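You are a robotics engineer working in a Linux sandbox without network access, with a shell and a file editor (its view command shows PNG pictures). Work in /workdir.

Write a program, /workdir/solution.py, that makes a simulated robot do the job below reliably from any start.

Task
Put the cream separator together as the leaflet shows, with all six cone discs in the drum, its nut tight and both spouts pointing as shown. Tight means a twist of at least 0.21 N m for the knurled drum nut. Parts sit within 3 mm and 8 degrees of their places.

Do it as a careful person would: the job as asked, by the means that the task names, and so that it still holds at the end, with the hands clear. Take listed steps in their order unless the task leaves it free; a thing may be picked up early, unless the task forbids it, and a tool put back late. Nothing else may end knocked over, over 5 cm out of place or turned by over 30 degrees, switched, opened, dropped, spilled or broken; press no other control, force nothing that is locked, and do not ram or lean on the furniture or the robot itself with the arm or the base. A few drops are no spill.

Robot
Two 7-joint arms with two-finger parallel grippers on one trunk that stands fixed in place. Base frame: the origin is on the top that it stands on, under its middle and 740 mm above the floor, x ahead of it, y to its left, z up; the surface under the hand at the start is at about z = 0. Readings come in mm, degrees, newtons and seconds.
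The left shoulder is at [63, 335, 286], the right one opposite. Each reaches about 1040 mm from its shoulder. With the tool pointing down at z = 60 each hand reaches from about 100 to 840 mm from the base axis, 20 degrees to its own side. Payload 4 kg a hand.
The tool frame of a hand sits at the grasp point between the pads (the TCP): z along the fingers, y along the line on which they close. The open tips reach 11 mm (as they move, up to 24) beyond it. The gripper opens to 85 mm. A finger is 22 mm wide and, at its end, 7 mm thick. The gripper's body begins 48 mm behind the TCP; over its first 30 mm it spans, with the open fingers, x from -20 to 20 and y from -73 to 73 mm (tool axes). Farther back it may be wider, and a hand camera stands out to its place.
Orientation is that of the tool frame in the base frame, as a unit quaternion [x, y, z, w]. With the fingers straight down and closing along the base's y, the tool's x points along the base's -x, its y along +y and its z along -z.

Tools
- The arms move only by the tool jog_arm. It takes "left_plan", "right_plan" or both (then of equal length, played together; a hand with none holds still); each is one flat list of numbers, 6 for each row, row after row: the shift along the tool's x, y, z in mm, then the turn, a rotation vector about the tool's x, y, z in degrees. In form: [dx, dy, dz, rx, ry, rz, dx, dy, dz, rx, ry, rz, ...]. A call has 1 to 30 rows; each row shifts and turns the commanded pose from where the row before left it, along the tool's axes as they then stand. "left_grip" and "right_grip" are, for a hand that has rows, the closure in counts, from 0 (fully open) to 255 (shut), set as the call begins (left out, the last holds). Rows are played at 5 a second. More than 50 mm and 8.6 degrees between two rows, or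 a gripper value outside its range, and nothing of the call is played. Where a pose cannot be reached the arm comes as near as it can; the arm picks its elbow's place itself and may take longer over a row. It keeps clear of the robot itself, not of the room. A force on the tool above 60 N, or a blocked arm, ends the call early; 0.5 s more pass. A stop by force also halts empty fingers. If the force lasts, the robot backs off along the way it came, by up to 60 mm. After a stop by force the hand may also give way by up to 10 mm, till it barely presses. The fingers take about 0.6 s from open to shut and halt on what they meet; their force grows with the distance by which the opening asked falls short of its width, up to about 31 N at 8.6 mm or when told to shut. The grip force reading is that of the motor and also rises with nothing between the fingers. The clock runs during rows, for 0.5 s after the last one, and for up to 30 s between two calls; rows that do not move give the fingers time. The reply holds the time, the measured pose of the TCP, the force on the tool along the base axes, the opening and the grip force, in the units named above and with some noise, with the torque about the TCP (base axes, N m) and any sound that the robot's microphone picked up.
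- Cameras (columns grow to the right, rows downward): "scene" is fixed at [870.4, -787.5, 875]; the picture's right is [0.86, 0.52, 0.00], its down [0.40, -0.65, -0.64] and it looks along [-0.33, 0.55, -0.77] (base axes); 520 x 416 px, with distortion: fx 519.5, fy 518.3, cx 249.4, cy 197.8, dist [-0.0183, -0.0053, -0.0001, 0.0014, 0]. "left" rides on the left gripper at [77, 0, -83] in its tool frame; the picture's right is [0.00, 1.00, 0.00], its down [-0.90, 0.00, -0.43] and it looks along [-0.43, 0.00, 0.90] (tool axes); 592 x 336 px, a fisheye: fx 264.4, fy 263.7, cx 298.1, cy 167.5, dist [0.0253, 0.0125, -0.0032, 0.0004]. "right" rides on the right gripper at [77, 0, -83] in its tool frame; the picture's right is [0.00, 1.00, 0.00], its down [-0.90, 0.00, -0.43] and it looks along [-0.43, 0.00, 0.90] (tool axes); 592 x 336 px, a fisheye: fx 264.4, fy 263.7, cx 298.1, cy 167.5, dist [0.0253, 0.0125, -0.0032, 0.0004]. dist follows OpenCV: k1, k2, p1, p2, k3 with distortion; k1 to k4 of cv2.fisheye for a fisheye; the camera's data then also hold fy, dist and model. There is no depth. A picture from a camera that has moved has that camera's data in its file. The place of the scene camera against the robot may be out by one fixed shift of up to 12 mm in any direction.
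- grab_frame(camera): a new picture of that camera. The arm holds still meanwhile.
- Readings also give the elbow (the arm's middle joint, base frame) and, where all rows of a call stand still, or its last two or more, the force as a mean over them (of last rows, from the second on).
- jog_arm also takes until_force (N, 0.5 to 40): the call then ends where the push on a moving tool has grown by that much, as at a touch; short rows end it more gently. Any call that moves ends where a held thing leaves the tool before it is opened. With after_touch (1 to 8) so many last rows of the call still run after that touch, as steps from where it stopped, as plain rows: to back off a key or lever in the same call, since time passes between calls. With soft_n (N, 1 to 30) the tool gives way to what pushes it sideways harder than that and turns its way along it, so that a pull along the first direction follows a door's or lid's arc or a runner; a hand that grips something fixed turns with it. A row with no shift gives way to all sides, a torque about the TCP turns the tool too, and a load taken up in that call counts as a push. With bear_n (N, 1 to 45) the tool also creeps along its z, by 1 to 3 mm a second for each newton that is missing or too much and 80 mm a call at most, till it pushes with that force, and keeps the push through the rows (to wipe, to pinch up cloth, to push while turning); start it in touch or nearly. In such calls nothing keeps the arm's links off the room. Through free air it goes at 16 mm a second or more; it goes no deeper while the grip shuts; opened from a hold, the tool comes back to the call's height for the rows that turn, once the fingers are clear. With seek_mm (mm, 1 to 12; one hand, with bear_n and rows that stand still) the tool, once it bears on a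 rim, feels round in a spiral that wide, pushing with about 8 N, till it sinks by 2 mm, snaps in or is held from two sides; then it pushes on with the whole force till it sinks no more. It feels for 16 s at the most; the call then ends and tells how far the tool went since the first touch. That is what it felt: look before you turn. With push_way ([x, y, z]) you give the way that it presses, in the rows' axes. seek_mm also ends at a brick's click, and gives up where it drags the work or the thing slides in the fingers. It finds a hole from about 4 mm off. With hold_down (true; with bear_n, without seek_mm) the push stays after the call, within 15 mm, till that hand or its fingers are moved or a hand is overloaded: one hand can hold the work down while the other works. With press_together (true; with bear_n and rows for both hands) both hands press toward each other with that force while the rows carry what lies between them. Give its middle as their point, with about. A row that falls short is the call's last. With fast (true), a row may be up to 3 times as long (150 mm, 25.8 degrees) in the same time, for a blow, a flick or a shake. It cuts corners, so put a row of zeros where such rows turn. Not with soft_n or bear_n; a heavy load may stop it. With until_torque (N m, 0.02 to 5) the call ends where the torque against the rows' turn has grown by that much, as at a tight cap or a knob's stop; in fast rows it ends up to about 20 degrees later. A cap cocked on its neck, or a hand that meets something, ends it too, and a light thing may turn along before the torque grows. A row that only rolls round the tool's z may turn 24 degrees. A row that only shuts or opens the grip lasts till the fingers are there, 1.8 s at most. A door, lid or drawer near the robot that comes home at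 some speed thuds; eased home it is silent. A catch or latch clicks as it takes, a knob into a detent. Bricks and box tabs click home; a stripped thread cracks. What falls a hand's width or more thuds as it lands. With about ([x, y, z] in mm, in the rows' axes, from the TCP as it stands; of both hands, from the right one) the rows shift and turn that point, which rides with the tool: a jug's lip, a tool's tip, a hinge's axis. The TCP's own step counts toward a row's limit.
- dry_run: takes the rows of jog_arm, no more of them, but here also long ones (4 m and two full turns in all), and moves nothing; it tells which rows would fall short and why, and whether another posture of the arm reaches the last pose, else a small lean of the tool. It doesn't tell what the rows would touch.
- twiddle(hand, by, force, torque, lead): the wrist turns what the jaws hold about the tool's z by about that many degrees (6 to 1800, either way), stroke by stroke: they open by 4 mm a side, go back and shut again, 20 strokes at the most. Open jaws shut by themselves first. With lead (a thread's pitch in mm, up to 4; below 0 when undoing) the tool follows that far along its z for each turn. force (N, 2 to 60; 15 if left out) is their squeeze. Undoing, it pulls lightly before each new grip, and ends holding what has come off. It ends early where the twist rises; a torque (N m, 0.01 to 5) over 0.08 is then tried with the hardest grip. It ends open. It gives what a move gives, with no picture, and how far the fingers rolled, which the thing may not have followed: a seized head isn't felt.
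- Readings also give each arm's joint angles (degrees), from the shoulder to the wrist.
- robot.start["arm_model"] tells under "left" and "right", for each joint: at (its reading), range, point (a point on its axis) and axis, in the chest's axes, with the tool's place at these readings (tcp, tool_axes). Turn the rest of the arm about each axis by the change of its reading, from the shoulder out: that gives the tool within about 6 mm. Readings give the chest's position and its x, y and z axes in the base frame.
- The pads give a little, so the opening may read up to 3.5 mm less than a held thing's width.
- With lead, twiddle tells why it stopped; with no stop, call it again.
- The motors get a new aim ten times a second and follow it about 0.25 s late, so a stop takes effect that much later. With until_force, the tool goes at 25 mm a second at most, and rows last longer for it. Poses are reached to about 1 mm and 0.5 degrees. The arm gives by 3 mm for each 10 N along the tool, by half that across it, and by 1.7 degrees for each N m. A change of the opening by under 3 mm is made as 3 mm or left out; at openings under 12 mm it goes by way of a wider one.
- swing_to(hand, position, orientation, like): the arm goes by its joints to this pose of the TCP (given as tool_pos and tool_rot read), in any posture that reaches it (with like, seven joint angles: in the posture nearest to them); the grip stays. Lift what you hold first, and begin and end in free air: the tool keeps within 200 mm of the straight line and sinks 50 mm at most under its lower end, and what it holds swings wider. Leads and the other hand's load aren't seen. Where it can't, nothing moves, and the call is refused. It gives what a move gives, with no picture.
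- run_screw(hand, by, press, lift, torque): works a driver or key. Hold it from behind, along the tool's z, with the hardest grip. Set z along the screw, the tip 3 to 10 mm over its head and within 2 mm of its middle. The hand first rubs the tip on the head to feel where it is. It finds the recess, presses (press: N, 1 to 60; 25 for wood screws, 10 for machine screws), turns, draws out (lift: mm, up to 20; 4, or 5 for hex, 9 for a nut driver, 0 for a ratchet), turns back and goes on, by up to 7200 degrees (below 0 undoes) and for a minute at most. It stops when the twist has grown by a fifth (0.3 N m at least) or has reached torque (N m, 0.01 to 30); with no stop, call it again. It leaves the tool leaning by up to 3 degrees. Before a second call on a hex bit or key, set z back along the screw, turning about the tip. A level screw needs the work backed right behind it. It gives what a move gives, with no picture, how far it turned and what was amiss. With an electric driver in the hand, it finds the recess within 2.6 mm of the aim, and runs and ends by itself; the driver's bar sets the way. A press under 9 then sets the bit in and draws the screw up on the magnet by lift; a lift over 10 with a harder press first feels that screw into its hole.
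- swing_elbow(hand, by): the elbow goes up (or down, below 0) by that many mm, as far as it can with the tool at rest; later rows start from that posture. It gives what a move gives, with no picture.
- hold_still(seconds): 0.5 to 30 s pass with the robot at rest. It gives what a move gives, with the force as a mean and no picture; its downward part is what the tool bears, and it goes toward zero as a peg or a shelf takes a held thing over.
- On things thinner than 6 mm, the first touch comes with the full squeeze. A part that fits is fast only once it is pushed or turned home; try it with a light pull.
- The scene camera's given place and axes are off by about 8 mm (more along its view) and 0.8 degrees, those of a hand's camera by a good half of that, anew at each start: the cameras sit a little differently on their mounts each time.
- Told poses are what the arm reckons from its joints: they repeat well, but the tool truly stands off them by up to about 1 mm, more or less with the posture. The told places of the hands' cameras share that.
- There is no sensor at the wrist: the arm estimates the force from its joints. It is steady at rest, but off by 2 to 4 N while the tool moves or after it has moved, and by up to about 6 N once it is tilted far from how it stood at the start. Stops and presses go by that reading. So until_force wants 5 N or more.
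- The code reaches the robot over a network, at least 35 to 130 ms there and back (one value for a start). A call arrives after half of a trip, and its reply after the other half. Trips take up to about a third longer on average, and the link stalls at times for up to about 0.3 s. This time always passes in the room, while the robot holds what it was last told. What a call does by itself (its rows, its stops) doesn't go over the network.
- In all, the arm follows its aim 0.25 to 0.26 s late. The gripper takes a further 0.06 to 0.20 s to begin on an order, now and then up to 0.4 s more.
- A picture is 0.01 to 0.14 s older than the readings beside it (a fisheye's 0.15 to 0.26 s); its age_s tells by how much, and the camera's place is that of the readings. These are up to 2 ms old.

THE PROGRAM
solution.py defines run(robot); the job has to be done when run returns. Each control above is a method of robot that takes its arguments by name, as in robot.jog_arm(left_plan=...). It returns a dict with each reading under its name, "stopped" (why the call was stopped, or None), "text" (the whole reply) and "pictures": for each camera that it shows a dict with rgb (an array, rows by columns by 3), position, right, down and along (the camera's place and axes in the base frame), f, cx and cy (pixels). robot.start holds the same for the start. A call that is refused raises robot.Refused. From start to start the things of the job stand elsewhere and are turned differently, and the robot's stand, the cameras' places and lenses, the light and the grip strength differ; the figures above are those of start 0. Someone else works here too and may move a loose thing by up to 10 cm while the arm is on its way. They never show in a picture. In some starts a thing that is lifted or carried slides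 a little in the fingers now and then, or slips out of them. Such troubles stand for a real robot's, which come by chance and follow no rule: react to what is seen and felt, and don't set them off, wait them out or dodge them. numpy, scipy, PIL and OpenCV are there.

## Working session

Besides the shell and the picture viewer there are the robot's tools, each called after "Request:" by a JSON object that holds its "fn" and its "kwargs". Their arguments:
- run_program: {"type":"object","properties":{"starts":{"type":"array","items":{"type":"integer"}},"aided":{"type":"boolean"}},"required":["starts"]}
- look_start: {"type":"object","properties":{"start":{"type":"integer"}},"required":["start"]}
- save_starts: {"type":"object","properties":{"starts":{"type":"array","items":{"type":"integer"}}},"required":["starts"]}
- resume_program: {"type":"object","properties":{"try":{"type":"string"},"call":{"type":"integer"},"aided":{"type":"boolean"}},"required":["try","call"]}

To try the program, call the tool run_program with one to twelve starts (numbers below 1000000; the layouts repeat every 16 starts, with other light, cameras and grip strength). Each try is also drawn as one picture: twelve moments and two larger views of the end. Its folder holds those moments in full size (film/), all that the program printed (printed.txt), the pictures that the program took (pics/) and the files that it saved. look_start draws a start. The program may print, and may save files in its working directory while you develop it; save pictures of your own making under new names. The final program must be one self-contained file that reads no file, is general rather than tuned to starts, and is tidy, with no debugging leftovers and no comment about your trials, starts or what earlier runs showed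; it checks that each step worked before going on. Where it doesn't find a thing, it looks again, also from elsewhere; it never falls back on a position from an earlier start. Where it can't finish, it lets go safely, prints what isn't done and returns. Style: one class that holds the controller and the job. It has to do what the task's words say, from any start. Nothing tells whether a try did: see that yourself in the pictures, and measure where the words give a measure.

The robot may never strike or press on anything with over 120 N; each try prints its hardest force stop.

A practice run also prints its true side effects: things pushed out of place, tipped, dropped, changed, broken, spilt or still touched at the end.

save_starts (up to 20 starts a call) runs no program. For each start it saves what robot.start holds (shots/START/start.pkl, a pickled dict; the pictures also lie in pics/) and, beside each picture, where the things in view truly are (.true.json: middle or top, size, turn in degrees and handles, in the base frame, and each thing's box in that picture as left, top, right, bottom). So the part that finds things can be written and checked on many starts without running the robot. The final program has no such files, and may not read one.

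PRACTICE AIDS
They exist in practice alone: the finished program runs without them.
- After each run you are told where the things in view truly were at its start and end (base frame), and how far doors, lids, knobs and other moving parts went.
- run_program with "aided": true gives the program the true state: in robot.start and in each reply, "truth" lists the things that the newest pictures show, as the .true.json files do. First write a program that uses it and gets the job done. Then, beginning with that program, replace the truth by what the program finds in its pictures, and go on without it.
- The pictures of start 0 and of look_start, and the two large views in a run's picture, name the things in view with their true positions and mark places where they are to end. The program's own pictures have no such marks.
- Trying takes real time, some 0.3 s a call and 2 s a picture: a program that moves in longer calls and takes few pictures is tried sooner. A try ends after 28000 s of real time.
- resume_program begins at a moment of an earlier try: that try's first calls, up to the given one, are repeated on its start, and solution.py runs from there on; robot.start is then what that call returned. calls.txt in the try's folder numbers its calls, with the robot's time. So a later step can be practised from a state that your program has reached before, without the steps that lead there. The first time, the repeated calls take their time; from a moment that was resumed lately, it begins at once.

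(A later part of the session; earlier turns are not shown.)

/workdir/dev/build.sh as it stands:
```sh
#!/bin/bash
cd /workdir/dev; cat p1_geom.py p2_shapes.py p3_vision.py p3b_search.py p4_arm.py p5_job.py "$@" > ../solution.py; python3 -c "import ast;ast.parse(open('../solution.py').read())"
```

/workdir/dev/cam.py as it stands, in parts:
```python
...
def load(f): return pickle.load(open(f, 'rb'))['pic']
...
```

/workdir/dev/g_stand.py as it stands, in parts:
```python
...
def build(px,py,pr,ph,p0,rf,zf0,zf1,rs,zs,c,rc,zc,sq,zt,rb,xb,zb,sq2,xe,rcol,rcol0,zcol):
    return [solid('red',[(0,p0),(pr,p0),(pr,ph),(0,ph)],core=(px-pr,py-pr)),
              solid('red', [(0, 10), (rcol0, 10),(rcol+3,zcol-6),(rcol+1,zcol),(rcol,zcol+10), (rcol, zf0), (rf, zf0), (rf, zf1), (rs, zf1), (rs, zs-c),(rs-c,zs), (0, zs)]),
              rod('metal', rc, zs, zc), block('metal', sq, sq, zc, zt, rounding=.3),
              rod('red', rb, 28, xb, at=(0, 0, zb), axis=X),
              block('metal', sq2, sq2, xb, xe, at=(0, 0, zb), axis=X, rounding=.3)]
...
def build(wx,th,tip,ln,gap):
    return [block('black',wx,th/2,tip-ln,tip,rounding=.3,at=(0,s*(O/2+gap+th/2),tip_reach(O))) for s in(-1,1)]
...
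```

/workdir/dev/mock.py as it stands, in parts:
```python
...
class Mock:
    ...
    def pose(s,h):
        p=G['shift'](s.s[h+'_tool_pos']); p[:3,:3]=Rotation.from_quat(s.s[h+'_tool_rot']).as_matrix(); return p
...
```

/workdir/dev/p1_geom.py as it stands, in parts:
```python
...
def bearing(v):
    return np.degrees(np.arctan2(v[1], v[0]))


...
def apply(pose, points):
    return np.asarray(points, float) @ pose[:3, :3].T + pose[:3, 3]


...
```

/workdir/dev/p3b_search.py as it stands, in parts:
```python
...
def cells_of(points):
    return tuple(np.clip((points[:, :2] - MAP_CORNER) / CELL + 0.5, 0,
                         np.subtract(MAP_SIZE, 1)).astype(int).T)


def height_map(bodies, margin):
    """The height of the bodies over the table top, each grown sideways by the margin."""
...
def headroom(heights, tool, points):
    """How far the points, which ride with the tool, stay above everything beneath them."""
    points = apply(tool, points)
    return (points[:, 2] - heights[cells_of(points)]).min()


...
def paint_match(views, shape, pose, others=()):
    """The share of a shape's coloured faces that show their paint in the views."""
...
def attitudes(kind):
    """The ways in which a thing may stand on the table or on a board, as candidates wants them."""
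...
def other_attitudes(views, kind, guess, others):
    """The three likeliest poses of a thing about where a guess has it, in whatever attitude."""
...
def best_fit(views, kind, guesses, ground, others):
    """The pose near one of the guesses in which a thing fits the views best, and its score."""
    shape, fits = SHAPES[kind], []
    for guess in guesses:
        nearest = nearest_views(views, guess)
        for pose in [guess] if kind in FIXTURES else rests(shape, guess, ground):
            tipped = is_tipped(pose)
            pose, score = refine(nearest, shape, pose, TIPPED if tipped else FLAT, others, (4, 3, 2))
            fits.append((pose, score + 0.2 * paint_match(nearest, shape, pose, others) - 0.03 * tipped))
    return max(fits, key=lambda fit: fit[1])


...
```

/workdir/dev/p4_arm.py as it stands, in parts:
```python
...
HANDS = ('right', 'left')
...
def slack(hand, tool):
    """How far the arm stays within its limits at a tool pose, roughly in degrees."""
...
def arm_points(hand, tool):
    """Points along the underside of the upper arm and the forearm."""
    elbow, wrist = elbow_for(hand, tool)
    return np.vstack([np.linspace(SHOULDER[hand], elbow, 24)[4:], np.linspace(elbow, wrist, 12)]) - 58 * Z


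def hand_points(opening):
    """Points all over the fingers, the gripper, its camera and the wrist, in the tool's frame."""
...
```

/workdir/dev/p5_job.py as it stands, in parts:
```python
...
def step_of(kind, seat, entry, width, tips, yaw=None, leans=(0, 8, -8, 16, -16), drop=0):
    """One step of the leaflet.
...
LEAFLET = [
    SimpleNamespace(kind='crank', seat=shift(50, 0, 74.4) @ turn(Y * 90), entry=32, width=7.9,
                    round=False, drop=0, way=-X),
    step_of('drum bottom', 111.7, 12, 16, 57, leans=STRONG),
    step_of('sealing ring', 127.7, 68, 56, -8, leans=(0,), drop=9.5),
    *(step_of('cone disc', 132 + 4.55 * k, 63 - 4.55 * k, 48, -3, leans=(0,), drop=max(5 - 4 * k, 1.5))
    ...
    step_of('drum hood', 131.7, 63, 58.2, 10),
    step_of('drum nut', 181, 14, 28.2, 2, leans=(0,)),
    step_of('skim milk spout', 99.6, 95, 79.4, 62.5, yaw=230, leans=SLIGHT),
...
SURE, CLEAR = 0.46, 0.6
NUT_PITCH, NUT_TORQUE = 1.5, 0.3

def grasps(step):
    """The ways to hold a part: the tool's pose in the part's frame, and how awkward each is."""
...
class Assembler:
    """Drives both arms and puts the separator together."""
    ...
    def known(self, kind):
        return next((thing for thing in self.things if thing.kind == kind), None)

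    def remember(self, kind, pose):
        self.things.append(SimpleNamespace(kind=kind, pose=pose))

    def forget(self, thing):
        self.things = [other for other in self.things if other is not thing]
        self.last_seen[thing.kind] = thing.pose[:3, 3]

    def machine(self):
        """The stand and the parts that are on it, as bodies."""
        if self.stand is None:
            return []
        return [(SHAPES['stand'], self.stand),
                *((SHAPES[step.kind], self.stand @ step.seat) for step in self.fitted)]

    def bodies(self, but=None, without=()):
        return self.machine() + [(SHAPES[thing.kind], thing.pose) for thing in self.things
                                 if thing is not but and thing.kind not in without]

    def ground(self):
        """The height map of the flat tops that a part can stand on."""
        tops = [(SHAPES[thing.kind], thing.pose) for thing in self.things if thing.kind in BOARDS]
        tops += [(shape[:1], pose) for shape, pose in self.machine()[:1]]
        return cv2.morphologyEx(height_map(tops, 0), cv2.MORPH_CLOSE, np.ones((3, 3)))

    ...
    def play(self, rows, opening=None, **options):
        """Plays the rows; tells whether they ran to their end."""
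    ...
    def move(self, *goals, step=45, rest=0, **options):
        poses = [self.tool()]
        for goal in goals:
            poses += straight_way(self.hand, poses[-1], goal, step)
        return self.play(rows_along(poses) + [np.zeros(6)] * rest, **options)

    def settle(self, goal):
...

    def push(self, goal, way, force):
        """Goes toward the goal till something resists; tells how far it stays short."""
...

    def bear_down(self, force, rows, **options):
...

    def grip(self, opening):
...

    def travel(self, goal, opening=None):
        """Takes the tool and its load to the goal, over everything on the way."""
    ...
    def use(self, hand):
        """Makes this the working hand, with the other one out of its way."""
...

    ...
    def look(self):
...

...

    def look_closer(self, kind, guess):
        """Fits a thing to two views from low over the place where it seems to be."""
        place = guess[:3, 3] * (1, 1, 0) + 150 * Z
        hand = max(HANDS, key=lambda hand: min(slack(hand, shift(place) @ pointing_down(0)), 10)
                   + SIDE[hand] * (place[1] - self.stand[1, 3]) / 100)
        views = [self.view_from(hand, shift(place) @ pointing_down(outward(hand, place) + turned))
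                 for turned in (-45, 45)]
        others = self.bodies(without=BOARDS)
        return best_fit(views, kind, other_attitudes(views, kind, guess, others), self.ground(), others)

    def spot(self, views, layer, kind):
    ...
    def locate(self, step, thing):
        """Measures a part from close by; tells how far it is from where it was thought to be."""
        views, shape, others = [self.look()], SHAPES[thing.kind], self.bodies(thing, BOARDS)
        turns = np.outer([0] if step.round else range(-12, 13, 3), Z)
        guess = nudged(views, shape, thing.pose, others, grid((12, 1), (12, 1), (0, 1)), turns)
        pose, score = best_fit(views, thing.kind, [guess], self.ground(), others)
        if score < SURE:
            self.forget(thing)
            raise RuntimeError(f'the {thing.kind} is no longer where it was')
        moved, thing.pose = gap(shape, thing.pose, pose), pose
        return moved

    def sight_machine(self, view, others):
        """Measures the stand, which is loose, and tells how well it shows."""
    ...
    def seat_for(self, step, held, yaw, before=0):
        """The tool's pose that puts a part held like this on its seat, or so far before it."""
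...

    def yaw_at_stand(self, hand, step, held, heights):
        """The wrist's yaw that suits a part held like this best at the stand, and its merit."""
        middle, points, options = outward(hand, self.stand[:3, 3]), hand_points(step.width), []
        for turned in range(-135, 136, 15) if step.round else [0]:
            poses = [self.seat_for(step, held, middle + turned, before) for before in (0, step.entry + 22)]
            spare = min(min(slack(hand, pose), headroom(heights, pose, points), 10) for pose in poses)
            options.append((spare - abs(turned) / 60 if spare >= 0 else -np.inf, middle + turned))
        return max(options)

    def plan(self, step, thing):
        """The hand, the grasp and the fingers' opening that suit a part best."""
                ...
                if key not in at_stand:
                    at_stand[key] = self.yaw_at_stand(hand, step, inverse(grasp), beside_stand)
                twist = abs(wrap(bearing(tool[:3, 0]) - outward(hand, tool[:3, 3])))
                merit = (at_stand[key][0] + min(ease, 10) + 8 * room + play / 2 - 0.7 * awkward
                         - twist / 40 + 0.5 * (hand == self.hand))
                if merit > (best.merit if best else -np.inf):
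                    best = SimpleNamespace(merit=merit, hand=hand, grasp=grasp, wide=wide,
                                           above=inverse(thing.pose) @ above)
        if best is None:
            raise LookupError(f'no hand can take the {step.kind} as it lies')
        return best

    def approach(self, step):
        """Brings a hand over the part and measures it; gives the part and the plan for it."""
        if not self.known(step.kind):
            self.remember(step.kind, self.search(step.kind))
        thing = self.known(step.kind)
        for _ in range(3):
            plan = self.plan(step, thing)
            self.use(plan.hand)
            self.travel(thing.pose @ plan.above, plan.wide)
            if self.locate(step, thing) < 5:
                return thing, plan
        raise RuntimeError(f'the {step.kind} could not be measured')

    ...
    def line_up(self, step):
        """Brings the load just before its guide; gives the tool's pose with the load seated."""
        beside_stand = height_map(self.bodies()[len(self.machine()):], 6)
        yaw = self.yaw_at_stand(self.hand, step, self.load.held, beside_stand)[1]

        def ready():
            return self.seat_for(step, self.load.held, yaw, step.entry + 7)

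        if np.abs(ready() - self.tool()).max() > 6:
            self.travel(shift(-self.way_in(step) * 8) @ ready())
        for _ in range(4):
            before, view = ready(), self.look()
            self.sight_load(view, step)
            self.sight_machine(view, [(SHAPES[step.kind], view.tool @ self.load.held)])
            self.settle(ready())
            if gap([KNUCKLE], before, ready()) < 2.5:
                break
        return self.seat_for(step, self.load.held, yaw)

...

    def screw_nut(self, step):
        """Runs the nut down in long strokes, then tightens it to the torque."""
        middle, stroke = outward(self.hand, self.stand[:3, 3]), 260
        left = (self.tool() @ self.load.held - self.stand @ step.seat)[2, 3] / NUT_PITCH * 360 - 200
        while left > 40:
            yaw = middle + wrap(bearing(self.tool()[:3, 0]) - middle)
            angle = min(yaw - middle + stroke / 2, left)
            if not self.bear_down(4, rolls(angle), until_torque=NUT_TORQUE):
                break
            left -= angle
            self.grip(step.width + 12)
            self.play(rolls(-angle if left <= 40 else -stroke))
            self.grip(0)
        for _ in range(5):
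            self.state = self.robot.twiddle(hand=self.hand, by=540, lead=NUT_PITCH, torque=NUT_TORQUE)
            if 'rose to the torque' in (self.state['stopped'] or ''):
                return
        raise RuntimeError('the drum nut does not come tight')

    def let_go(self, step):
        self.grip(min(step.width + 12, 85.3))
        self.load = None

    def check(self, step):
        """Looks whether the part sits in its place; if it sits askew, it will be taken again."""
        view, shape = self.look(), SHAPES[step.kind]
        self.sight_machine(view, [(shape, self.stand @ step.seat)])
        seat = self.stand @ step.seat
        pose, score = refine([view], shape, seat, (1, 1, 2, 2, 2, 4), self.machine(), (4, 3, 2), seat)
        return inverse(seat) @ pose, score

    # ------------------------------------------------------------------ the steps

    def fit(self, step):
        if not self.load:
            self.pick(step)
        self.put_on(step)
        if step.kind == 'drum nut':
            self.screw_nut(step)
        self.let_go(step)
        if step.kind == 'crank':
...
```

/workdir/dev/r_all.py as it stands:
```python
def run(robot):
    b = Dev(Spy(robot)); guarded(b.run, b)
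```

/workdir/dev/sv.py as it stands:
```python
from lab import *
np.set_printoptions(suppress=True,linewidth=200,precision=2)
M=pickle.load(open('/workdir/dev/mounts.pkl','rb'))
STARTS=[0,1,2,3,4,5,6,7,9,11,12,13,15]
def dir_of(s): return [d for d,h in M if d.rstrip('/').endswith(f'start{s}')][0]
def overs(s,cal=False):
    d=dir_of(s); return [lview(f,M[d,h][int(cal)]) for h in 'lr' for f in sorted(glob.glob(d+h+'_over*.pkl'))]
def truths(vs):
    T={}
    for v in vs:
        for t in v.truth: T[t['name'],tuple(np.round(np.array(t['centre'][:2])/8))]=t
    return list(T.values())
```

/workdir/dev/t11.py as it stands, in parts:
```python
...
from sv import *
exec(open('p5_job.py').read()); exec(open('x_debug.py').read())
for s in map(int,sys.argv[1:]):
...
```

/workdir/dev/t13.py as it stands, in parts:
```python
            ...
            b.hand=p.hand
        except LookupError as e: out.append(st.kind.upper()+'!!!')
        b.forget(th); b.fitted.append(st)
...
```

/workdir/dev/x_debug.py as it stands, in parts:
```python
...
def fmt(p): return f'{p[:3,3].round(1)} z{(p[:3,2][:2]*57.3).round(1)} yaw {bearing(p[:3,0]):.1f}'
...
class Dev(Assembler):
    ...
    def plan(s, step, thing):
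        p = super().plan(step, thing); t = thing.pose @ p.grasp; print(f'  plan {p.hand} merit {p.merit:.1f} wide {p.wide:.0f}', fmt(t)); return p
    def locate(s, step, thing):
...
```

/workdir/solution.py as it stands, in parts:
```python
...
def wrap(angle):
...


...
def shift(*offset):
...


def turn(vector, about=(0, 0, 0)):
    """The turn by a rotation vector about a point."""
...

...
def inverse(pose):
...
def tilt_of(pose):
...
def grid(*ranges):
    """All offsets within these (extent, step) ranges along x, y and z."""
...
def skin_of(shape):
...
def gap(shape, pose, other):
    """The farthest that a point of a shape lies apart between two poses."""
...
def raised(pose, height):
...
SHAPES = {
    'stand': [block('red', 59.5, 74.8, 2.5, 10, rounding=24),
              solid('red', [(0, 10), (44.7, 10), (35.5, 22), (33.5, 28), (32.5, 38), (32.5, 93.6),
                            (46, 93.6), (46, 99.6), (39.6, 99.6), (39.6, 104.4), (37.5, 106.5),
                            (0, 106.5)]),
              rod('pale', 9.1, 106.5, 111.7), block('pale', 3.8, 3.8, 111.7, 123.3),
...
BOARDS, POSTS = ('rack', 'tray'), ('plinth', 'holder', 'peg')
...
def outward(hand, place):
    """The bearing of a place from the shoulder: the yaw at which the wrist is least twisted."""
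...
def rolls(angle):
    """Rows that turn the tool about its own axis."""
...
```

```bash
cd /workdir/dev; cat > t14.py <<'E'
import sys, time
from sv import *
exec(open('p5_job.py').read())
for s in map(int,sys.argv[1:]):
    b=Assembler(SimpleNamespace(start={})); b.stand,b.things=pickle.load(open(f'world{s}.pkl','rb'))
    for st in LEAFLET[:10]: b.forget(b.known(st.kind)); b.fitted.append(st)
    st=LEAFLET[10]; th=b.known(st.kind); print(s,fmt(th.pose),th.pose[:3,2],fmt(b.stand))
    H=height_map(b.bodies(th),2); pts=np.vstack([hand_points(37),hand_points(28.2)])
    for g,_ in list(grasps(st))[::4]:
        t=th.pose@g; P=apply(t,pts); hr=P[:,2]-H[cells_of(P)]
        print(round(bearing(t[:3,0])),[ (round(slack(h,t)),round(headroom(H,np.eye(4),arm_points(h,t)))) for h in HANDS],hr.min().round(1),pts[hr.argmin()].round(),P[hr.argmin()].round())
E
python3 t14.py 0 6
```

```text
0 [ 409.61 -144.73    3.32] tilt 15.7 yaw -179.9 [-0.27 -0.    0.96] [ 526.83 -190.81    0.17] tilt 0.0 yaw 91.1
-164 [(-3, 117), (27, 269)] 1.0 [11. 21. 24.] [ 394. -127.    1.]
-144 [(-3, 117), (27, 269)] -0.4 [11. 21. 24.] [ 389. -134.   -0.]
-124 [(-3, 117), (27, 269)] -1.2 [11. 26. 23.] [ 383. -139.   -1.]
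-104 [(-3, 117), (27, 269)] -1.3 [11. 26. 23.] [ 382. -149.   -1.]
-85 [(-3, 117), (27, 269)] -1.0 [-11.  26.  23.] [ 383. -136.   -1.]
-66 [(-19, 117), (27, 269)] -1.4 [-11.  26.  23.] [ 382. -146.   -1.]
-46 [(-3, 117), (27, 269)] -0.9 [-11.  21.  24.] [ 387. -152.   -1.]
-26 [(-3, 117), (27, 269)] 0.1 [-11.  21.  24.] [ 391. -159.    0.]
-5 [(-3, 117), (27, 269)] 1.7 [-11.  21.  24.] [ 397. -165.    2.]
16 [(-3, 117), (27, 269)] 1.0 [-11. -21.  24.] [ 394. -127.    1.]
36 [(-3, 117), (27, 269)] -0.4 [-11. -21.  24.] [ 389. -134.   -0.]
56 [(-3, 117), (26, 269)] -1.2 [-11. -26.  23.] [ 383. -139.   -1.]
76 [(-3, 117), (6, 269)] -1.3 [-11. -26.  23.] [ 382. -149.   -1.]
95 [(-3, 117), (-14, 269)] -1.0 [ 11. -26.  23.] [ 383. -136.   -1.]
114 [(-3, 117), (-6, 269)] -1.4 [ 11. -26.  23.] [ 382. -146.   -1.]
134 [(-3, 117), (14, 269)] -0.9 [ 11. -21.  24.] [ 387. -152.   -1.]
154 [(-3, 117), (27, 269)] 0.1 [ 11. -21.  24.] [ 391. -159.    0.]
175 [(-3, 117), (27, 269)] 1.7 [ 11. -21.  24.] [ 397. -165.    2.]
6 [ 471.15 -292.72    7.59] tilt 33.5 yaw 90.4 [-0.01  0.55  0.83] [ 521.39 -182.46    0.23] tilt 0.0 yaw 81.1
108 [(40, 75), (18, 230)] -99.3 [ 40.  40. -78.] [ 498. -194.   67.]
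130 [(40, 75), (18, 230)] -120.6 [ 20.  60. -48.] [ 508. -209.   41.]
150 [(40, 75), (4, 230)] -113.5 [  7.  60. -58.] [ 499. -202.   48.]
168 [(40, 75), (-16, 230)] -121.7 [-20.  60. -48.] [ 505. -208.   40.]
-175 [(34, 75), (-4, 230)] -101.5 [-40.  40. -89.] [ 506. -193.   80.]
-158 [(14, 75), (16, 230)] -86.6 [-40.  40. -89.] [ 489. -185.   74.]
-140 [(-6, 75), (18, 230)] -64.9 [ -40.    0. -100.] [ 498. -199.   97.]
-119 [(-14, 75), (18, 230)] -74.5 [-40. -27. -89.] [ 511. -208.   90.]
-96 [(6, 75), (18, 230)] -97.6 [-40. -40. -89.] [ 513. -198.   84.]
-72 [(26, 75), (18, 230)] -99.3 [-40. -40. -78.] [ 498. -194.   67.]
-50 [(40, 75), (18, 230)] -120.6 [-20. -60. -48.] [ 508. -209.   41.]
-30 [(40, 75), (18, 230)] -113.5 [ -7. -60. -58.] [ 499. -202.   48.]
-12 [(40, 75), (18, 230)] -121.7 [ 20. -60. -48.] [ 505. -208.   40.]
5 [(40, 75), (18, 230)] -101.5 [ 40. -40. -89.] [ 506. -193.   80.]
22 [(40, 75), (18, 230)] -110.1 [ 66. -15. -77.] [ 523. -201.   71.]
40 [(40, 75), (18, 230)] -152.3 [ 92. -15. -66.] [ 524. -178.   43.]
61 [(40, 75), (18, 230)] -153.0 [ 92.  15. -66.] [ 522. -177.   42.]
84 [(40, 75), (18, 230)] -120.4 [ 79.  15. -66.] [ 492. -177.   42.]
```

```bash
cd /workdir/dev; python3 - <<'E'
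s=open('p3b_search.py').read()
s=s.replace("""            fits.append((pose, score + 0.2 * paint_match(nearest, shape, pose, others) - 0.03 * tipped))
""","""            if tipped:
                beneath = ground[cells_of(apply(pose, skin_of(shape) * 1.15))]
                score -= 0.03 if np.ptp(beneath) > 5 else 0.1
            fits.append((pose, score + 0.2 * paint_match(nearest, shape, pose, others)))
""")
open('p3b_search.py','w').write(s)
s=open('p5_job.py').read()
s=s.replace("step_of('drum nut', 181, 14, 28.2, 2, leans=(0,)),","step_of('drum nut', 181, 14, 28.2, 2, leans=(0, 11, -11, 22, -22, 33, -33)),")
s=s.replace("options.append((spare - abs(turned) / 60 if spare >= 0 else -np.inf, middle + turned))","options.append((spare - abs(turned) / 60 if spare >= 0 else -100, middle + turned))")
s=s.replace("""        if best is None:
            raise LookupError(f'no hand can take the {step.kind} as it lies')
        return best
""","""        return best
""")
s=s.replace("""            plan = self.plan(step, thing)
            self.use(plan.hand)
""","""            plan = self.plan(step, thing)
            if plan is None:
                self.accept(thing, *self.look_closer(thing.kind, thing.pose, thing))
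                continue
            self.use(plan.hand)
""")
s=s.replace("raise RuntimeError(f'the {step.kind} could not be measured')","raise RuntimeError(f'no hand can take the {step.kind} as it lies')")
s=s.replace("""        pose, score = best_fit(views, thing.kind, [guess], self.ground(), others)
        if score < SURE:
            self.forget(thing)
            raise RuntimeError(f'the {thing.kind} is no longer where it was')
        moved, thing.pose = gap(shape, thing.pose, pose), pose
        return moved
""","""        before = thing.pose
        self.accept(thing, *best_fit(views, thing.kind, [guess], self.ground(), others))
        return gap(shape, before, thing.pose)

    def accept(self, thing, pose, score):
        if score < SURE:
            self.forget(thing)
            raise RuntimeError(f'the {thing.kind} is no longer where it was')
        thing.pose = pose
""")
s=s.replace("def look_closer(self, kind, guess):","def look_closer(self, kind, guess, thing=None):")
s=s.replace("""        others = self.bodies(without=BOARDS)
        return best_fit(views, kind, other_attitudes(views, kind, guess, others), self.ground(), others)
""","""        others = self.bodies(thing, BOARDS)
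        guesses = [guess, *other_attitudes(views, kind, guess, others)]
        return best_fit(views, kind, guesses, self.ground(), others)
""")
s=s.replace("""        beside_stand = height_map(self.bodies()[len(self.machine()):], 6)
        yaw = self.yaw_at_stand(self.hand, step, self.load.held, beside_stand)[1]

""","""        beside_stand = height_map(self.bodies()[len(self.machine()):], 4)
        merit, yaw = self.yaw_at_stand(self.hand, step, self.load.held, beside_stand)
        if merit < -50:
            self.set_down(step)
            raise RuntimeError(f'the {step.kind} needs another grip')

""")
a=s.index("    def screw_nut("); b=s.index("    def let_go(")
s=s[:a]+'''    def screw_nut(self, step):
        """Takes the nut squarely, runs it down in long strokes and tightens it to the torque."""
        height = (self.tool() @ self.load.held - self.stand @ step.seat)[2, 3]
        self.let_go(step)
        square = next(grasps(step))[0]

        def hold(hand, before):
            yaw = outward(hand, self.stand[:3, 3]) + NUT_STROKE / 2
            return self.seat_for(step, inverse(square), yaw, before)

        if tilt_of(self.tool()) < 177:
            self.move(raised(self.tool(), 35))
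            self.use(max(HANDS, key=lambda hand: slack(hand, hold(hand, 45))))
            self.travel(hold(self.hand, 45), step.width + 12)
            self.sight_machine(self.look(), [(SHAPES[step.kind], raised(self.stand @ step.seat, height))])
        self.move(hold(self.hand, height), step=12, rest=1)
        self.settle(hold(self.hand, height))
        for _ in range(int(height / NUT_PITCH * 360 / NUT_STROKE)):
            self.grip(0)
            if not self.bear_down(4, rolls(NUT_STROKE), until_torque=NUT_TORQUE):
                break
            self.grip(step.width + 12)
            self.play(rolls(-NUT_STROKE))
        self.grip(step.width + 12)
        middle = outward(self.hand, self.stand[:3, 3])
        self.play(rolls(wrap(bearing(self.tool()[:3, 0]) - middle) - 40))
        for _ in range(5):
            self.state = self.robot.twiddle(hand=self.hand, by=540, lead=NUT_PITCH, torque=NUT_TORQUE)
            if 'rose to the torque' in (self.state['stopped'] or ''):
                return
        raise RuntimeError('the drum nut does not come tight')

    def set_down(self, step):
        """Stands the load on a free patch of the table that both hands reach, and lets go."""
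        shape, held = SHAPES[step.kind], self.load.held
        rest = attitudes(step.kind)[0][0]
        radius = np.hypot(*apply(rest, skin_of(shape))[:, :2].T).max()
        taken, heights = height_map(self.bodies(), radius + 8), height_map(self.bodies(), 8)
        points = hand_points(min(step.width + 12, 85.3))
        places = grid((180, 15), (520, 15), (0, 1)) + (520, -100, 0)
        places = places[taken[cells_of(places)] == 0]
        for place in sorted(places, key=lambda p: np.linalg.norm(p - self.stand[:3, 3] + 60 * X)):
            tools = [shift(place) @ turn(Z * yaw) @ rest @ inverse(held) for yaw in range(0, 360, 20)]
            tool = max(tools, key=lambda t: min(slack(self.hand, t), slack(self.hand, raised(t, 60)), 10)
                       - 20 * (headroom(heights, t, points) < -1))
            if min(slack(self.hand, tool), headroom(heights, tool, points) + 1) >= 0:
                self.travel(raised(tool, 20))
                self.push(raised(tool, -2), -Z, 6)
                self.let_go(step)
                self.remember(step.kind, tool @ held)
                self.move(raised(self.tool(), 40))
                return
        raise LookupError(f'there is no room to put the {step.kind} down')

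'''+s[b:]
s=s.replace("NUT_PITCH, NUT_TORQUE = 1.5, 0.3","NUT_PITCH, NUT_STROKE, NUT_TORQUE = 1.5, 260, 0.3")
open('p5_job.py','w').write(s)
s=open('x_debug.py').read()
s=s.replace("p = super().plan(step, thing); t = thing.pose @ p.grasp; print(f'  plan {p.hand} merit {p.merit:.1f} wide {p.wide:.0f}', fmt(t)); return p","p = super().plan(step, thing); print(*((f'  plan {p.hand} merit {p.merit:.1f} wide {p.wide:.0f}', fmt(thing.pose @ p.grasp)) if p else ['  NO PLAN'])); return p")
open('x_debug.py','w').write(s)
E
sed -i 's/except LookupError as e/except AttributeError as e/' t13.py; python3 t13.py 0 6 2
cat > mock.py <<'E'
"""kinematic stand-in: catches crashes only"""
import sys, os, pickle, glob, numpy as np
from scipy.spatial.transform import Rotation
G={}; exec(compile(open('/workdir/solution.py').read(),'solution.py','exec'),G)
S=int(sys.argv[1]); stand,things=pickle.load(open(f'/workdir/dev/world{S}.pkl','rb'))
class Mock:
    Refused=type('Refused',(Exception,),{})
    def __init__(s,d):
        s.s=pickle.load(open('/workdir/shots/4/start.pkl','rb')); s.pic={h:pickle.load(open(f'{d}/{h[0]}_over0.pkl','rb'))['pic'] for h in('left','right')}
        s.s.update(stopped=None,text=''); s.start=dict(s.s); s.rows=0
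    def pose(s,h):
        p=G['shift'](s.s[h+'_tool_pos']); p[:3,:3]=Rotation.from_quat(s.s[h+'_tool_rot']).as_matrix(); return p
    def jog_arm(s,**k):
        for h in('left','right'):
            if h+'_plan' in k:
                p=s.pose(h); R=np.reshape(k[h+'_plan'],(-1,6)); assert len(R)<=30
                for r in R:
                    assert np.linalg.norm(r[:3])<=50 and (np.linalg.norm(r[3:])<=8.6 or np.linalg.norm(r[3:5])<1e-6 and abs(r[5])<=24),r
                    p=p@G['motion'](r)
                    if G['slack'](h,p)<-2: print('SLACK',h,round(G['slack'](h,p)),p[:3,3].round())
                s.s[h+'_tool_pos']=list(p[:3,3]); s.s[h+'_tool_rot']=Rotation.from_matrix(p[:3,:3]).as_quat(); s.s['time']+=.2*len(R)+.6
                if h+'_grip' in k: s.s[h+'_opening']=85.3-.3345*k[h+'_grip'] if k[h+'_grip']<255 else G['LEAFLET'][len(B[0].fitted)].width; s.s[h+'_finger_force']=.5
        return dict(s.s,stopped=None)
    def grab_frame(s,camera):
        P=dict(s.pic[camera]); c=s.pose(camera)@G['MOUNT']; P.update(position=c[:3,3],right=c[:3,0],down=c[:3,1],along=c[:3,2],rgb=np.full_like(P['rgb'],128))
        return dict(s.s,pictures={camera:P})
    def swing_to(s,hand,position,orientation,**k): s.s[hand+'_tool_pos']=position; s.s[hand+'_tool_rot']=orientation; return dict(s.s)
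    def twiddle(s,**k): return dict(s.s,stopped='rose to the torque')
    def __getattr__(s,n): return lambda **k: dict(s.s)
B=[]; A=G['Assembler']; init=A.__init__
A.__init__=lambda s,r:(init(s,r),B.append(s))[0]
G['mount_from_pads']=lambda v:G['MOUNT']; G['slide']=lambda v,sh,p,o,*a,**k:-np.linalg.norm(o,axis=1)
G['nudged']=lambda v,sh,p,*a,**k:G['raised'](p,8) if len(a[1])==7*7*19 else p
G['refine']=lambda v,sh,p,*a,**k:(p,.6); G['calibrate']=lambda v,st,m:(m,st,.6)
G['candidates']=lambda l,sh,*a,**k:[stand if sh is G['SHAPES']['stand'] else [t.pose for t in things if G['SHAPES'][t.kind] is sh or t.kind=='rack' and sh is G['SHAPES']['full rack']][0]]
G['other_attitudes']=lambda v,k,g,o:[g]
os.makedirs('/tmp/mock',exist_ok=True); os.chdir('/tmp/mock'); G['run'](Mock('/workdir/runs/006_start4'))
E
./build.sh x_debug.py r_all.py; for s in 6 2; do python3 mock.py $s; grep -E 'SLACK|Trying|Error|line ' /tmp/mock/log.txt | head -20; done; rm /tmp/mock/*.pkl
```

```text
0 [ 527. -191.] cran:l53 bott:r53 ring:r53 disc:r53 disc:r53 disc:r53 disc:r53 disc:r53 disc:r53 hood:r53 nut:r46/l11 skim:r45/l10 crea:r53 cham:l41/l10 floa:r53 tank:l52 tap:r53 5
6 [ 521. -182.] cran:l52 bott:r53 ring:r53 disc:r53 disc:r53 disc:r53 disc:r53 disc:r53 disc:r53 hood:r53 nut:r27/l33 skim:r50/l5 crea:r53 cham:l46/l10 floa:r53 tank:r53 tap:r53 5
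2 [ 520. -186.] cran:l53 bott:r53 ring:r53 disc:r53 disc:r53 disc:r53 disc:r53 disc:r53 disc:r53 hood:r53 nut:r36/l11 skim:r50/l5 crea:r53 cham:l45/l10 floa:r53 tank:r53 tap:r53 4
17 fitted; finished ; t 340.00000000000034 []
17 fitted; finished ; t 344.20000000000044 []
```

Request:
{"fn": "run_program", "kwargs": {"starts": [16,17,18,22,24,28], "aided": true}}

```text
start 16: the program ran to its end; ended at 674 s after 369 calls; force stops 0; side effects: none; picture: runs/033_start16/film.png
truly, at the start (base frame, mm): separator stand middle [526.0, -178.0, 62.0], turned 91.0 degrees; crank middle [452.0, 44.0, 21.0], turned 87.0 degrees; drum bottom middle [412.0, -549.0, 42.0], turned 146.0 degrees; sealing ring middle [500.0, -405.0, 24.0], turned 91.0 degrees; cone disc middle [661.0, -488.0, 29.0], turned 91.0 degrees; cone disc middle [660.0, -403.0, 29.0], turned 91.0 degrees; cone disc middle [660.0, -318.0, 29.0], turned 91.0 degrees; cone disc middle [581.0, -489.0, 29.0], turned 91.0 degrees; cone disc middle [580.0, -404.0, 29.0], turned 91.0 degrees; cone disc middle [580.0, -319.0, 29.0], turned 91.0 degrees; drum hood middle [676.0, -172.0, 25.0], turned 36.0 degrees; skim milk spout middle [662.0, 62.0, 44.0], turned 37.0 degrees; cream spout middle [558.0, 73.0, 31.0], turned 137.0 degrees; float chamber middle [665.0, 268.0, 31.0], turned 156.0 degrees; float middle [494.0, -491.0, 24.0], turned 74.0 degrees; milk tank middle [460.0, 303.0, 51.0], turned -130.0 degrees
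truly, at the end (base frame, mm): separator stand middle [526.0, -178.0, 62.0], turned 91.0 degrees; crank middle [525.0, -106.0, 47.0], turned 91.0 degrees; skim milk spout middle [549.0, -195.0, 134.0], turned 109.0 degrees; cream spout middle [545.0, -174.0, 183.0], turned 91.0 degrees; float chamber middle [526.0, -188.0, 219.0], turned 108.0 degrees; milk tank middle [525.0, -189.0, 277.0], turned 124.0 degrees; tap rod middle [521.0, -190.0, 293.0], turned 107.0 degrees; left separator board middle [540.0, -404.0, 22.0], turned 91.0 degrees; separator leaflet middle [245.0, -414.0, 133.0], turned 93.0 degrees; right separator board middle [558.0, 130.0, 5.0], turned 87.0 degrees
17 fitted; finished ; t 673.6 ['the skim milk spout is no longer where it was.', 'the fingers did not close on the skim milk spout.', 'the skim milk spout is no longer where it was.', 'no hand can take the skim milk spout as it lies.']

start 17: the program ran to its end; ended at 698 s after 343 calls; force stops 0; side effects: none; picture: runs/033_start17/film.png
truly, at the start (base frame, mm): separator stand middle [550.0, -74.0, 62.0], turned 89.0 degrees; crank middle [422.0, 150.0, 21.0], turned 90.0 degrees; drum bottom middle [558.0, -480.0, 42.0], turned -127.0 degrees; sealing ring middle [523.0, -315.0, 24.0], turned 90.0 degrees; cone disc middle [683.0, -401.0, 29.0], turned 90.0 degrees; cone disc middle [683.0, -316.0, 29.0], turned 90.0 degrees; cone disc middle [684.0, -231.0, 29.0], turned 90.0 degrees; cone disc middle [603.0, -400.0, 29.0], turned 90.0 degrees; cone disc middle [603.0, -315.0, 29.0], turned 90.0 degrees; cone disc middle [604.0, -230.0, 29.0], turned 90.0 degrees; drum hood middle [696.0, -22.0, 25.0], turned 45.0 degrees; skim milk spout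 middle [631.0, 178.0, 44.0], turned 40.0 degrees; cream spout middle [526.0, 184.0, 31.0], turned 140.0 degrees; float chamber middle [601.0, 351.0, 31.0], turned -105.0 degrees; float middle [415.0, -364.0, 24.0], turned -144.0 degrees; milk tank middle [367.0, 368.0, 50.0], turned 2.0 degrees
truly, at the end (base frame, mm): separator stand middle [550.0, -74.0, 62.0], turned 89.0 degrees; crank middle [552.0, -1.0, 47.0], turned 89.0 degrees; skim milk spout middle [569.0, -98.0, 134.0], turned 89.0 degrees; cream spout middle [569.0, -71.0, 183.0], turned 89.0 degrees; float chamber middle [549.0, -83.0, 219.0], turned 154.0 degrees; milk tank middle [550.0, -84.0, 277.0], turned -24.0 degrees; tap rod middle [550.0, -83.0, 293.0], turned 102.0 degrees; separator leaflet middle [238.0, -359.0, 133.0], turned 91.0 degrees; left separator board middle [563.0, -315.0, 22.0], turned 90.0 degrees; right separator board middle [524.0, 241.0, 5.0], turned 90.0 degrees
17 fitted; finished ; t 698.1 []

start 18: the program ran to its end; ended at 255 s after 112 calls; force stops 0; side effects: none; picture: runs/033_start18/film.png
truly, at the start (base frame, mm): separator stand middle [520.0, -175.0, 62.0], turned 90.0 degrees; crank middle [421.0, 56.0, 21.0], turned 80.0 degrees; drum bottom middle [496.0, -570.0, 44.0], turned -130.0 degrees; sealing ring middle [505.0, -420.0, 24.0], turned 90.0 degrees; cone disc middle [665.0, -505.0, 29.0], turned 90.0 degrees; cone disc middle [665.0, -420.0, 29.0], turned 90.0 degrees; cone disc middle [665.0, -335.0, 29.0], turned 90.0 degrees; cone disc middle [585.0, -505.0, 29.0], turned 90.0 degrees; cone disc middle [585.0, -420.0, 29.0], turned 90.0 degrees; cone disc middle [585.0, -335.0, 29.0], turned 90.0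 degrees; drum hood middle [422.0, -446.0, 35.0], turned 23.0 degrees; skim milk spout middle [632.0, 48.0, 44.0], turned 30.0 degrees; cream spout middle [529.0, 72.0, 31.0], turned 130.0 degrees; float chamber middle [700.0, 283.0, 27.0], turned 91.0 degrees; float middle [588.0, -604.0, 14.0], turned 74.0 degrees; milk tank middle [483.0, 271.0, 53.0], turned 172.0 degrees
truly, at the end (base frame, mm): separator stand middle [520.0, -175.0, 62.0], turned 90.0 degrees; crank middle [421.0, 56.0, 21.0], turned 80.0 degrees; drum bottom middle [496.0, -570.0, 44.0], turned -130.0 degrees; sealing ring middle [505.0, -420.0, 24.0], turned 90.0 degrees; cone disc middle [665.0, -505.0, 29.0], turned 90.0 degrees; cone disc middle [665.0, -420.0, 29.0], turned 90.0 degrees; cone disc middle [665.0, -335.0, 29.0], turned 90.0 degrees; cone disc middle [585.0, -505.0, 29.0], turned 90.0 degrees; cone disc middle [585.0, -420.0, 29.0], turned 90.0 degrees; cone disc middle [585.0, -335.0, 29.0], turned 90.0 degrees; drum hood middle [422.0, -446.0, 35.0], turned 23.0 degrees; skim milk spout middle [632.0, 48.0, 44.0], turned 30.0 degrees; cream spout middle [529.0, 72.0, 31.0], turned 130.0 degrees; float chamber middle [700.0, 283.0, 27.0], turned 91.0 degrees; float middle [588.0, -604.0, 14.0], turned 74.0 degrees; milk tank middle [483.0, 271.0, 53.0], turned 172.0 degrees
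0 fitted; LookupError('the drum bottom is nowhere to be seen') ; t 254.9 []

start 22: the program ran to its end; ended at 682 s after 317 calls; force stops 0; side effects: none; picture: runs/033_start22/film.png
truly, at the start (base frame, mm): separator stand middle [523.0, -171.0, 62.0], turned 81.0 degrees; crank middle [425.0, 33.0, 21.0], turned 93.0 degrees; drum bottom middle [485.0, -522.0, 52.0], turned -19.0 degrees; sealing ring middle [508.0, -421.0, 24.0], turned 91.0 degrees; cone disc middle [670.0, -502.0, 29.0], turned 91.0 degrees; cone disc middle [668.0, -417.0, 29.0], turned 91.0 degrees; cone disc middle [666.0, -332.0, 29.0], turned 91.0 degrees; cone disc middle [590.0, -504.0, 29.0], turned 91.0 degrees; cone disc middle [588.0, -419.0, 29.0], turned 91.0 degrees; cone disc middle [586.0, -334.0, 29.0], turned 91.0 degrees; drum hood middle [562.0, -637.0, 25.0], turned 35.0 degrees; skim milk spout middle [632.0, 70.0, 44.0], turned 43.0 degrees; cream spout middle [527.0, 72.0, 31.0], turned 143.0 degrees; float chamber middle [647.0, 316.0, 27.0], turned 11.0 degrees; float middle [388.0, -141.0, 14.0], turned 142.0 degrees; milk tank middle [395.0, 271.0, 53.0], turned -56.0 degrees
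truly, at the end (base frame, mm): separator stand middle [523.0, -171.0, 62.0], turned 81.0 degrees; crank middle [535.0, -99.0, 47.0], turned 81.0 degrees; drum bottom middle [521.0, -182.0, 154.0], turned 72.0 degrees; skim milk spout middle [538.0, -196.0, 134.0], turned 81.0 degrees; cream spout middle [543.0, -173.0, 183.0], turned 73.0 degrees; float chamber middle [647.0, 313.0, 27.0], turned 12.0 degrees; float middle [388.0, -141.0, 14.0], turned 142.0 degrees; milk tank middle [395.0, 271.0, 53.0], turned -56.0 degrees; tap rod middle [426.0, -339.0, 57.0], turned 91.0 degrees; knurled drum nut middle [521.0, -182.0, 187.0], turned 101.0 degrees; right separator board middle [523.0, 128.0, 5.0], turned 93.0 degrees; left separator board middle [548.0, -420.0, 22.0], turned 91.0 degrees; separator leaflet middle [243.0, -410.0, 133.0], turned 82.0 degrees
13 fitted; LookupError('the float chamber could not be fitted') ; t 682.3 ['the float chamber did not come up.', 'the float chamber did not come up.', 'the float chamber did not come up.', 'the fingers did not close on the float chamber.', 'the float chamber is no longer where it was.', 'the fingers did not close on the float chamber.']

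start 24: the program ran to its end; ended at 741 s after 394 calls; force stops 0; side effects: none; picture: runs/033_start24/film.png
truly, at the start (base frame, mm): separator stand middle [537.0, -175.0, 62.0], turned 83.0 degrees; crank middle [435.0, 71.0, 21.0], turned 86.0 degrees; drum bottom middle [422.0, -587.0, 42.0], turned 158.0 degrees; sealing ring middle [508.0, -410.0, 24.0], turned 88.0 degrees; cone disc middle [666.0, -499.0, 29.0], turned 88.0 degrees; cone disc middle [668.0, -414.0, 29.0], turned 88.0 degrees; cone disc middle [670.0, -329.0, 29.0], turned 88.0 degrees; cone disc middle [586.0, -497.0, 29.0], turned 88.0 degrees; cone disc middle [588.0, -412.0, 29.0], turned 88.0 degrees; cone disc middle [591.0, -327.0, 29.0], turned 88.0 degrees; drum hood middle [679.0, -78.0, 25.0], turned 128.0 degrees; skim milk spout middle [645.0, 82.0, 44.0], turned 36.0 degrees; cream spout middle [541.0, 96.0, 31.0], turned 136.0 degrees; float chamber middle [713.0, 323.0, 26.0], turned -91.0 degrees; float middle [505.0, -600.0, 14.0], turned -81.0 degrees; milk tank middle [503.0, 311.0, 53.0], turned -126.0 degrees
truly, at the end (base frame, mm): separator stand middle [537.0, -175.0, 62.0], turned 83.0 degrees; crank middle [546.0, -103.0, 47.0], turned 83.0 degrees; skim milk spout middle [554.0, -202.0, 134.0], turned 83.0 degrees; cream spout middle [557.0, -175.0, 183.0], turned 83.0 degrees; float chamber middle [536.0, -187.0, 219.0], turned -147.0 degrees; float middle [537.0, -187.0, 224.0], turned -34.0 degrees; milk tank middle [536.0, -186.0, 277.0], turned -91.0 degrees; tap rod middle [537.0, -186.0, 293.0], turned 107.0 degrees; separator leaflet middle [250.0, -432.0, 133.0], turned 92.0 degrees; left separator board middle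 [548.0, -411.0, 22.0], turned 88.0 degrees; right separator board middle [543.0, 152.0, 5.0], turned 85.0 degrees
17 fitted; finished ; t 741.2 ['the skim milk spout did not come up.', 'the fingers did not close on the float chamber.', 'the float chamber is no longer where it was.', 'the fingers did not close on the float chamber.', 'the float chamber is no longer where it was.']

start 28: the program ran to its end; ended at 637 s after 369 calls; force stops 0; side effects: none; picture: runs/033_start28/film.png
truly, at the start (base frame, mm): separator stand middle [529.0, 26.0, 62.0], turned 86.0 degrees; crank middle [430.0, 251.0, 21.0], turned 90.0 degrees; drum bottom middle [574.0, -398.0, 42.0], turned -52.0 degrees; sealing ring middle [505.0, -220.0, 24.0], turned 90.0 degrees; cone disc middle [665.0, -305.0, 29.0], turned 90.0 degrees; cone disc middle [665.0, -220.0, 29.0], turned 90.0 degrees; cone disc middle [665.0, -135.0, 29.0], turned 90.0 degrees; cone disc middle [585.0, -305.0, 29.0], turned 90.0 degrees; cone disc middle [585.0, -220.0, 29.0], turned 90.0 degrees; cone disc middle [585.0, -135.0, 29.0], turned 90.0 degrees; drum hood middle [364.0, 94.0, 25.0], turned 24.0 degrees; skim milk spout middle [639.0, 279.0, 44.0], turned 40.0 degrees; cream spout middle [534.0, 285.0, 31.0], turned 140.0 degrees; float chamber middle [680.0, 491.0, 28.0], turned -143.0 degrees; float middle [455.0, -382.0, 14.0], turned 14.0 degrees; milk tank middle [477.0, 480.0, 53.0], turned 8.0 degrees
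truly, at the end (base frame, mm): separator stand middle [529.0, 26.0, 62.0], turned 86.0 degrees; crank middle [534.0, 98.0, 47.0], turned 86.0 degrees; skim milk spout middle [547.0, 1.0, 134.0], turned 86.0 degrees; cream spout middle [549.0, 27.0, 183.0], turned 86.0 degrees; float chamber middle [529.0, 15.0, 219.0], turned 167.0 degrees; milk tank middle [528.0, 14.0, 277.0], turned -60.0 degrees; tap rod middle [528.0, 14.0, 293.0], turned 101.0 degrees; right separator board middle [532.0, 342.0, 5.0], turned 90.0 degrees; separator leaflet middle [245.0, -240.0, 133.0], turned 98.0 degrees; left separator board middle [545.0, -220.0, 22.0], turned 90.0 degrees
17 fitted; finished ; t 637.4 ['the left arm was stopped on its way.', 'the left arm was stopped on its way.', 'the left arm was stopped on its way.', 'the left arm was stopped on its way.', 'the left arm was stopped on its way.']
```

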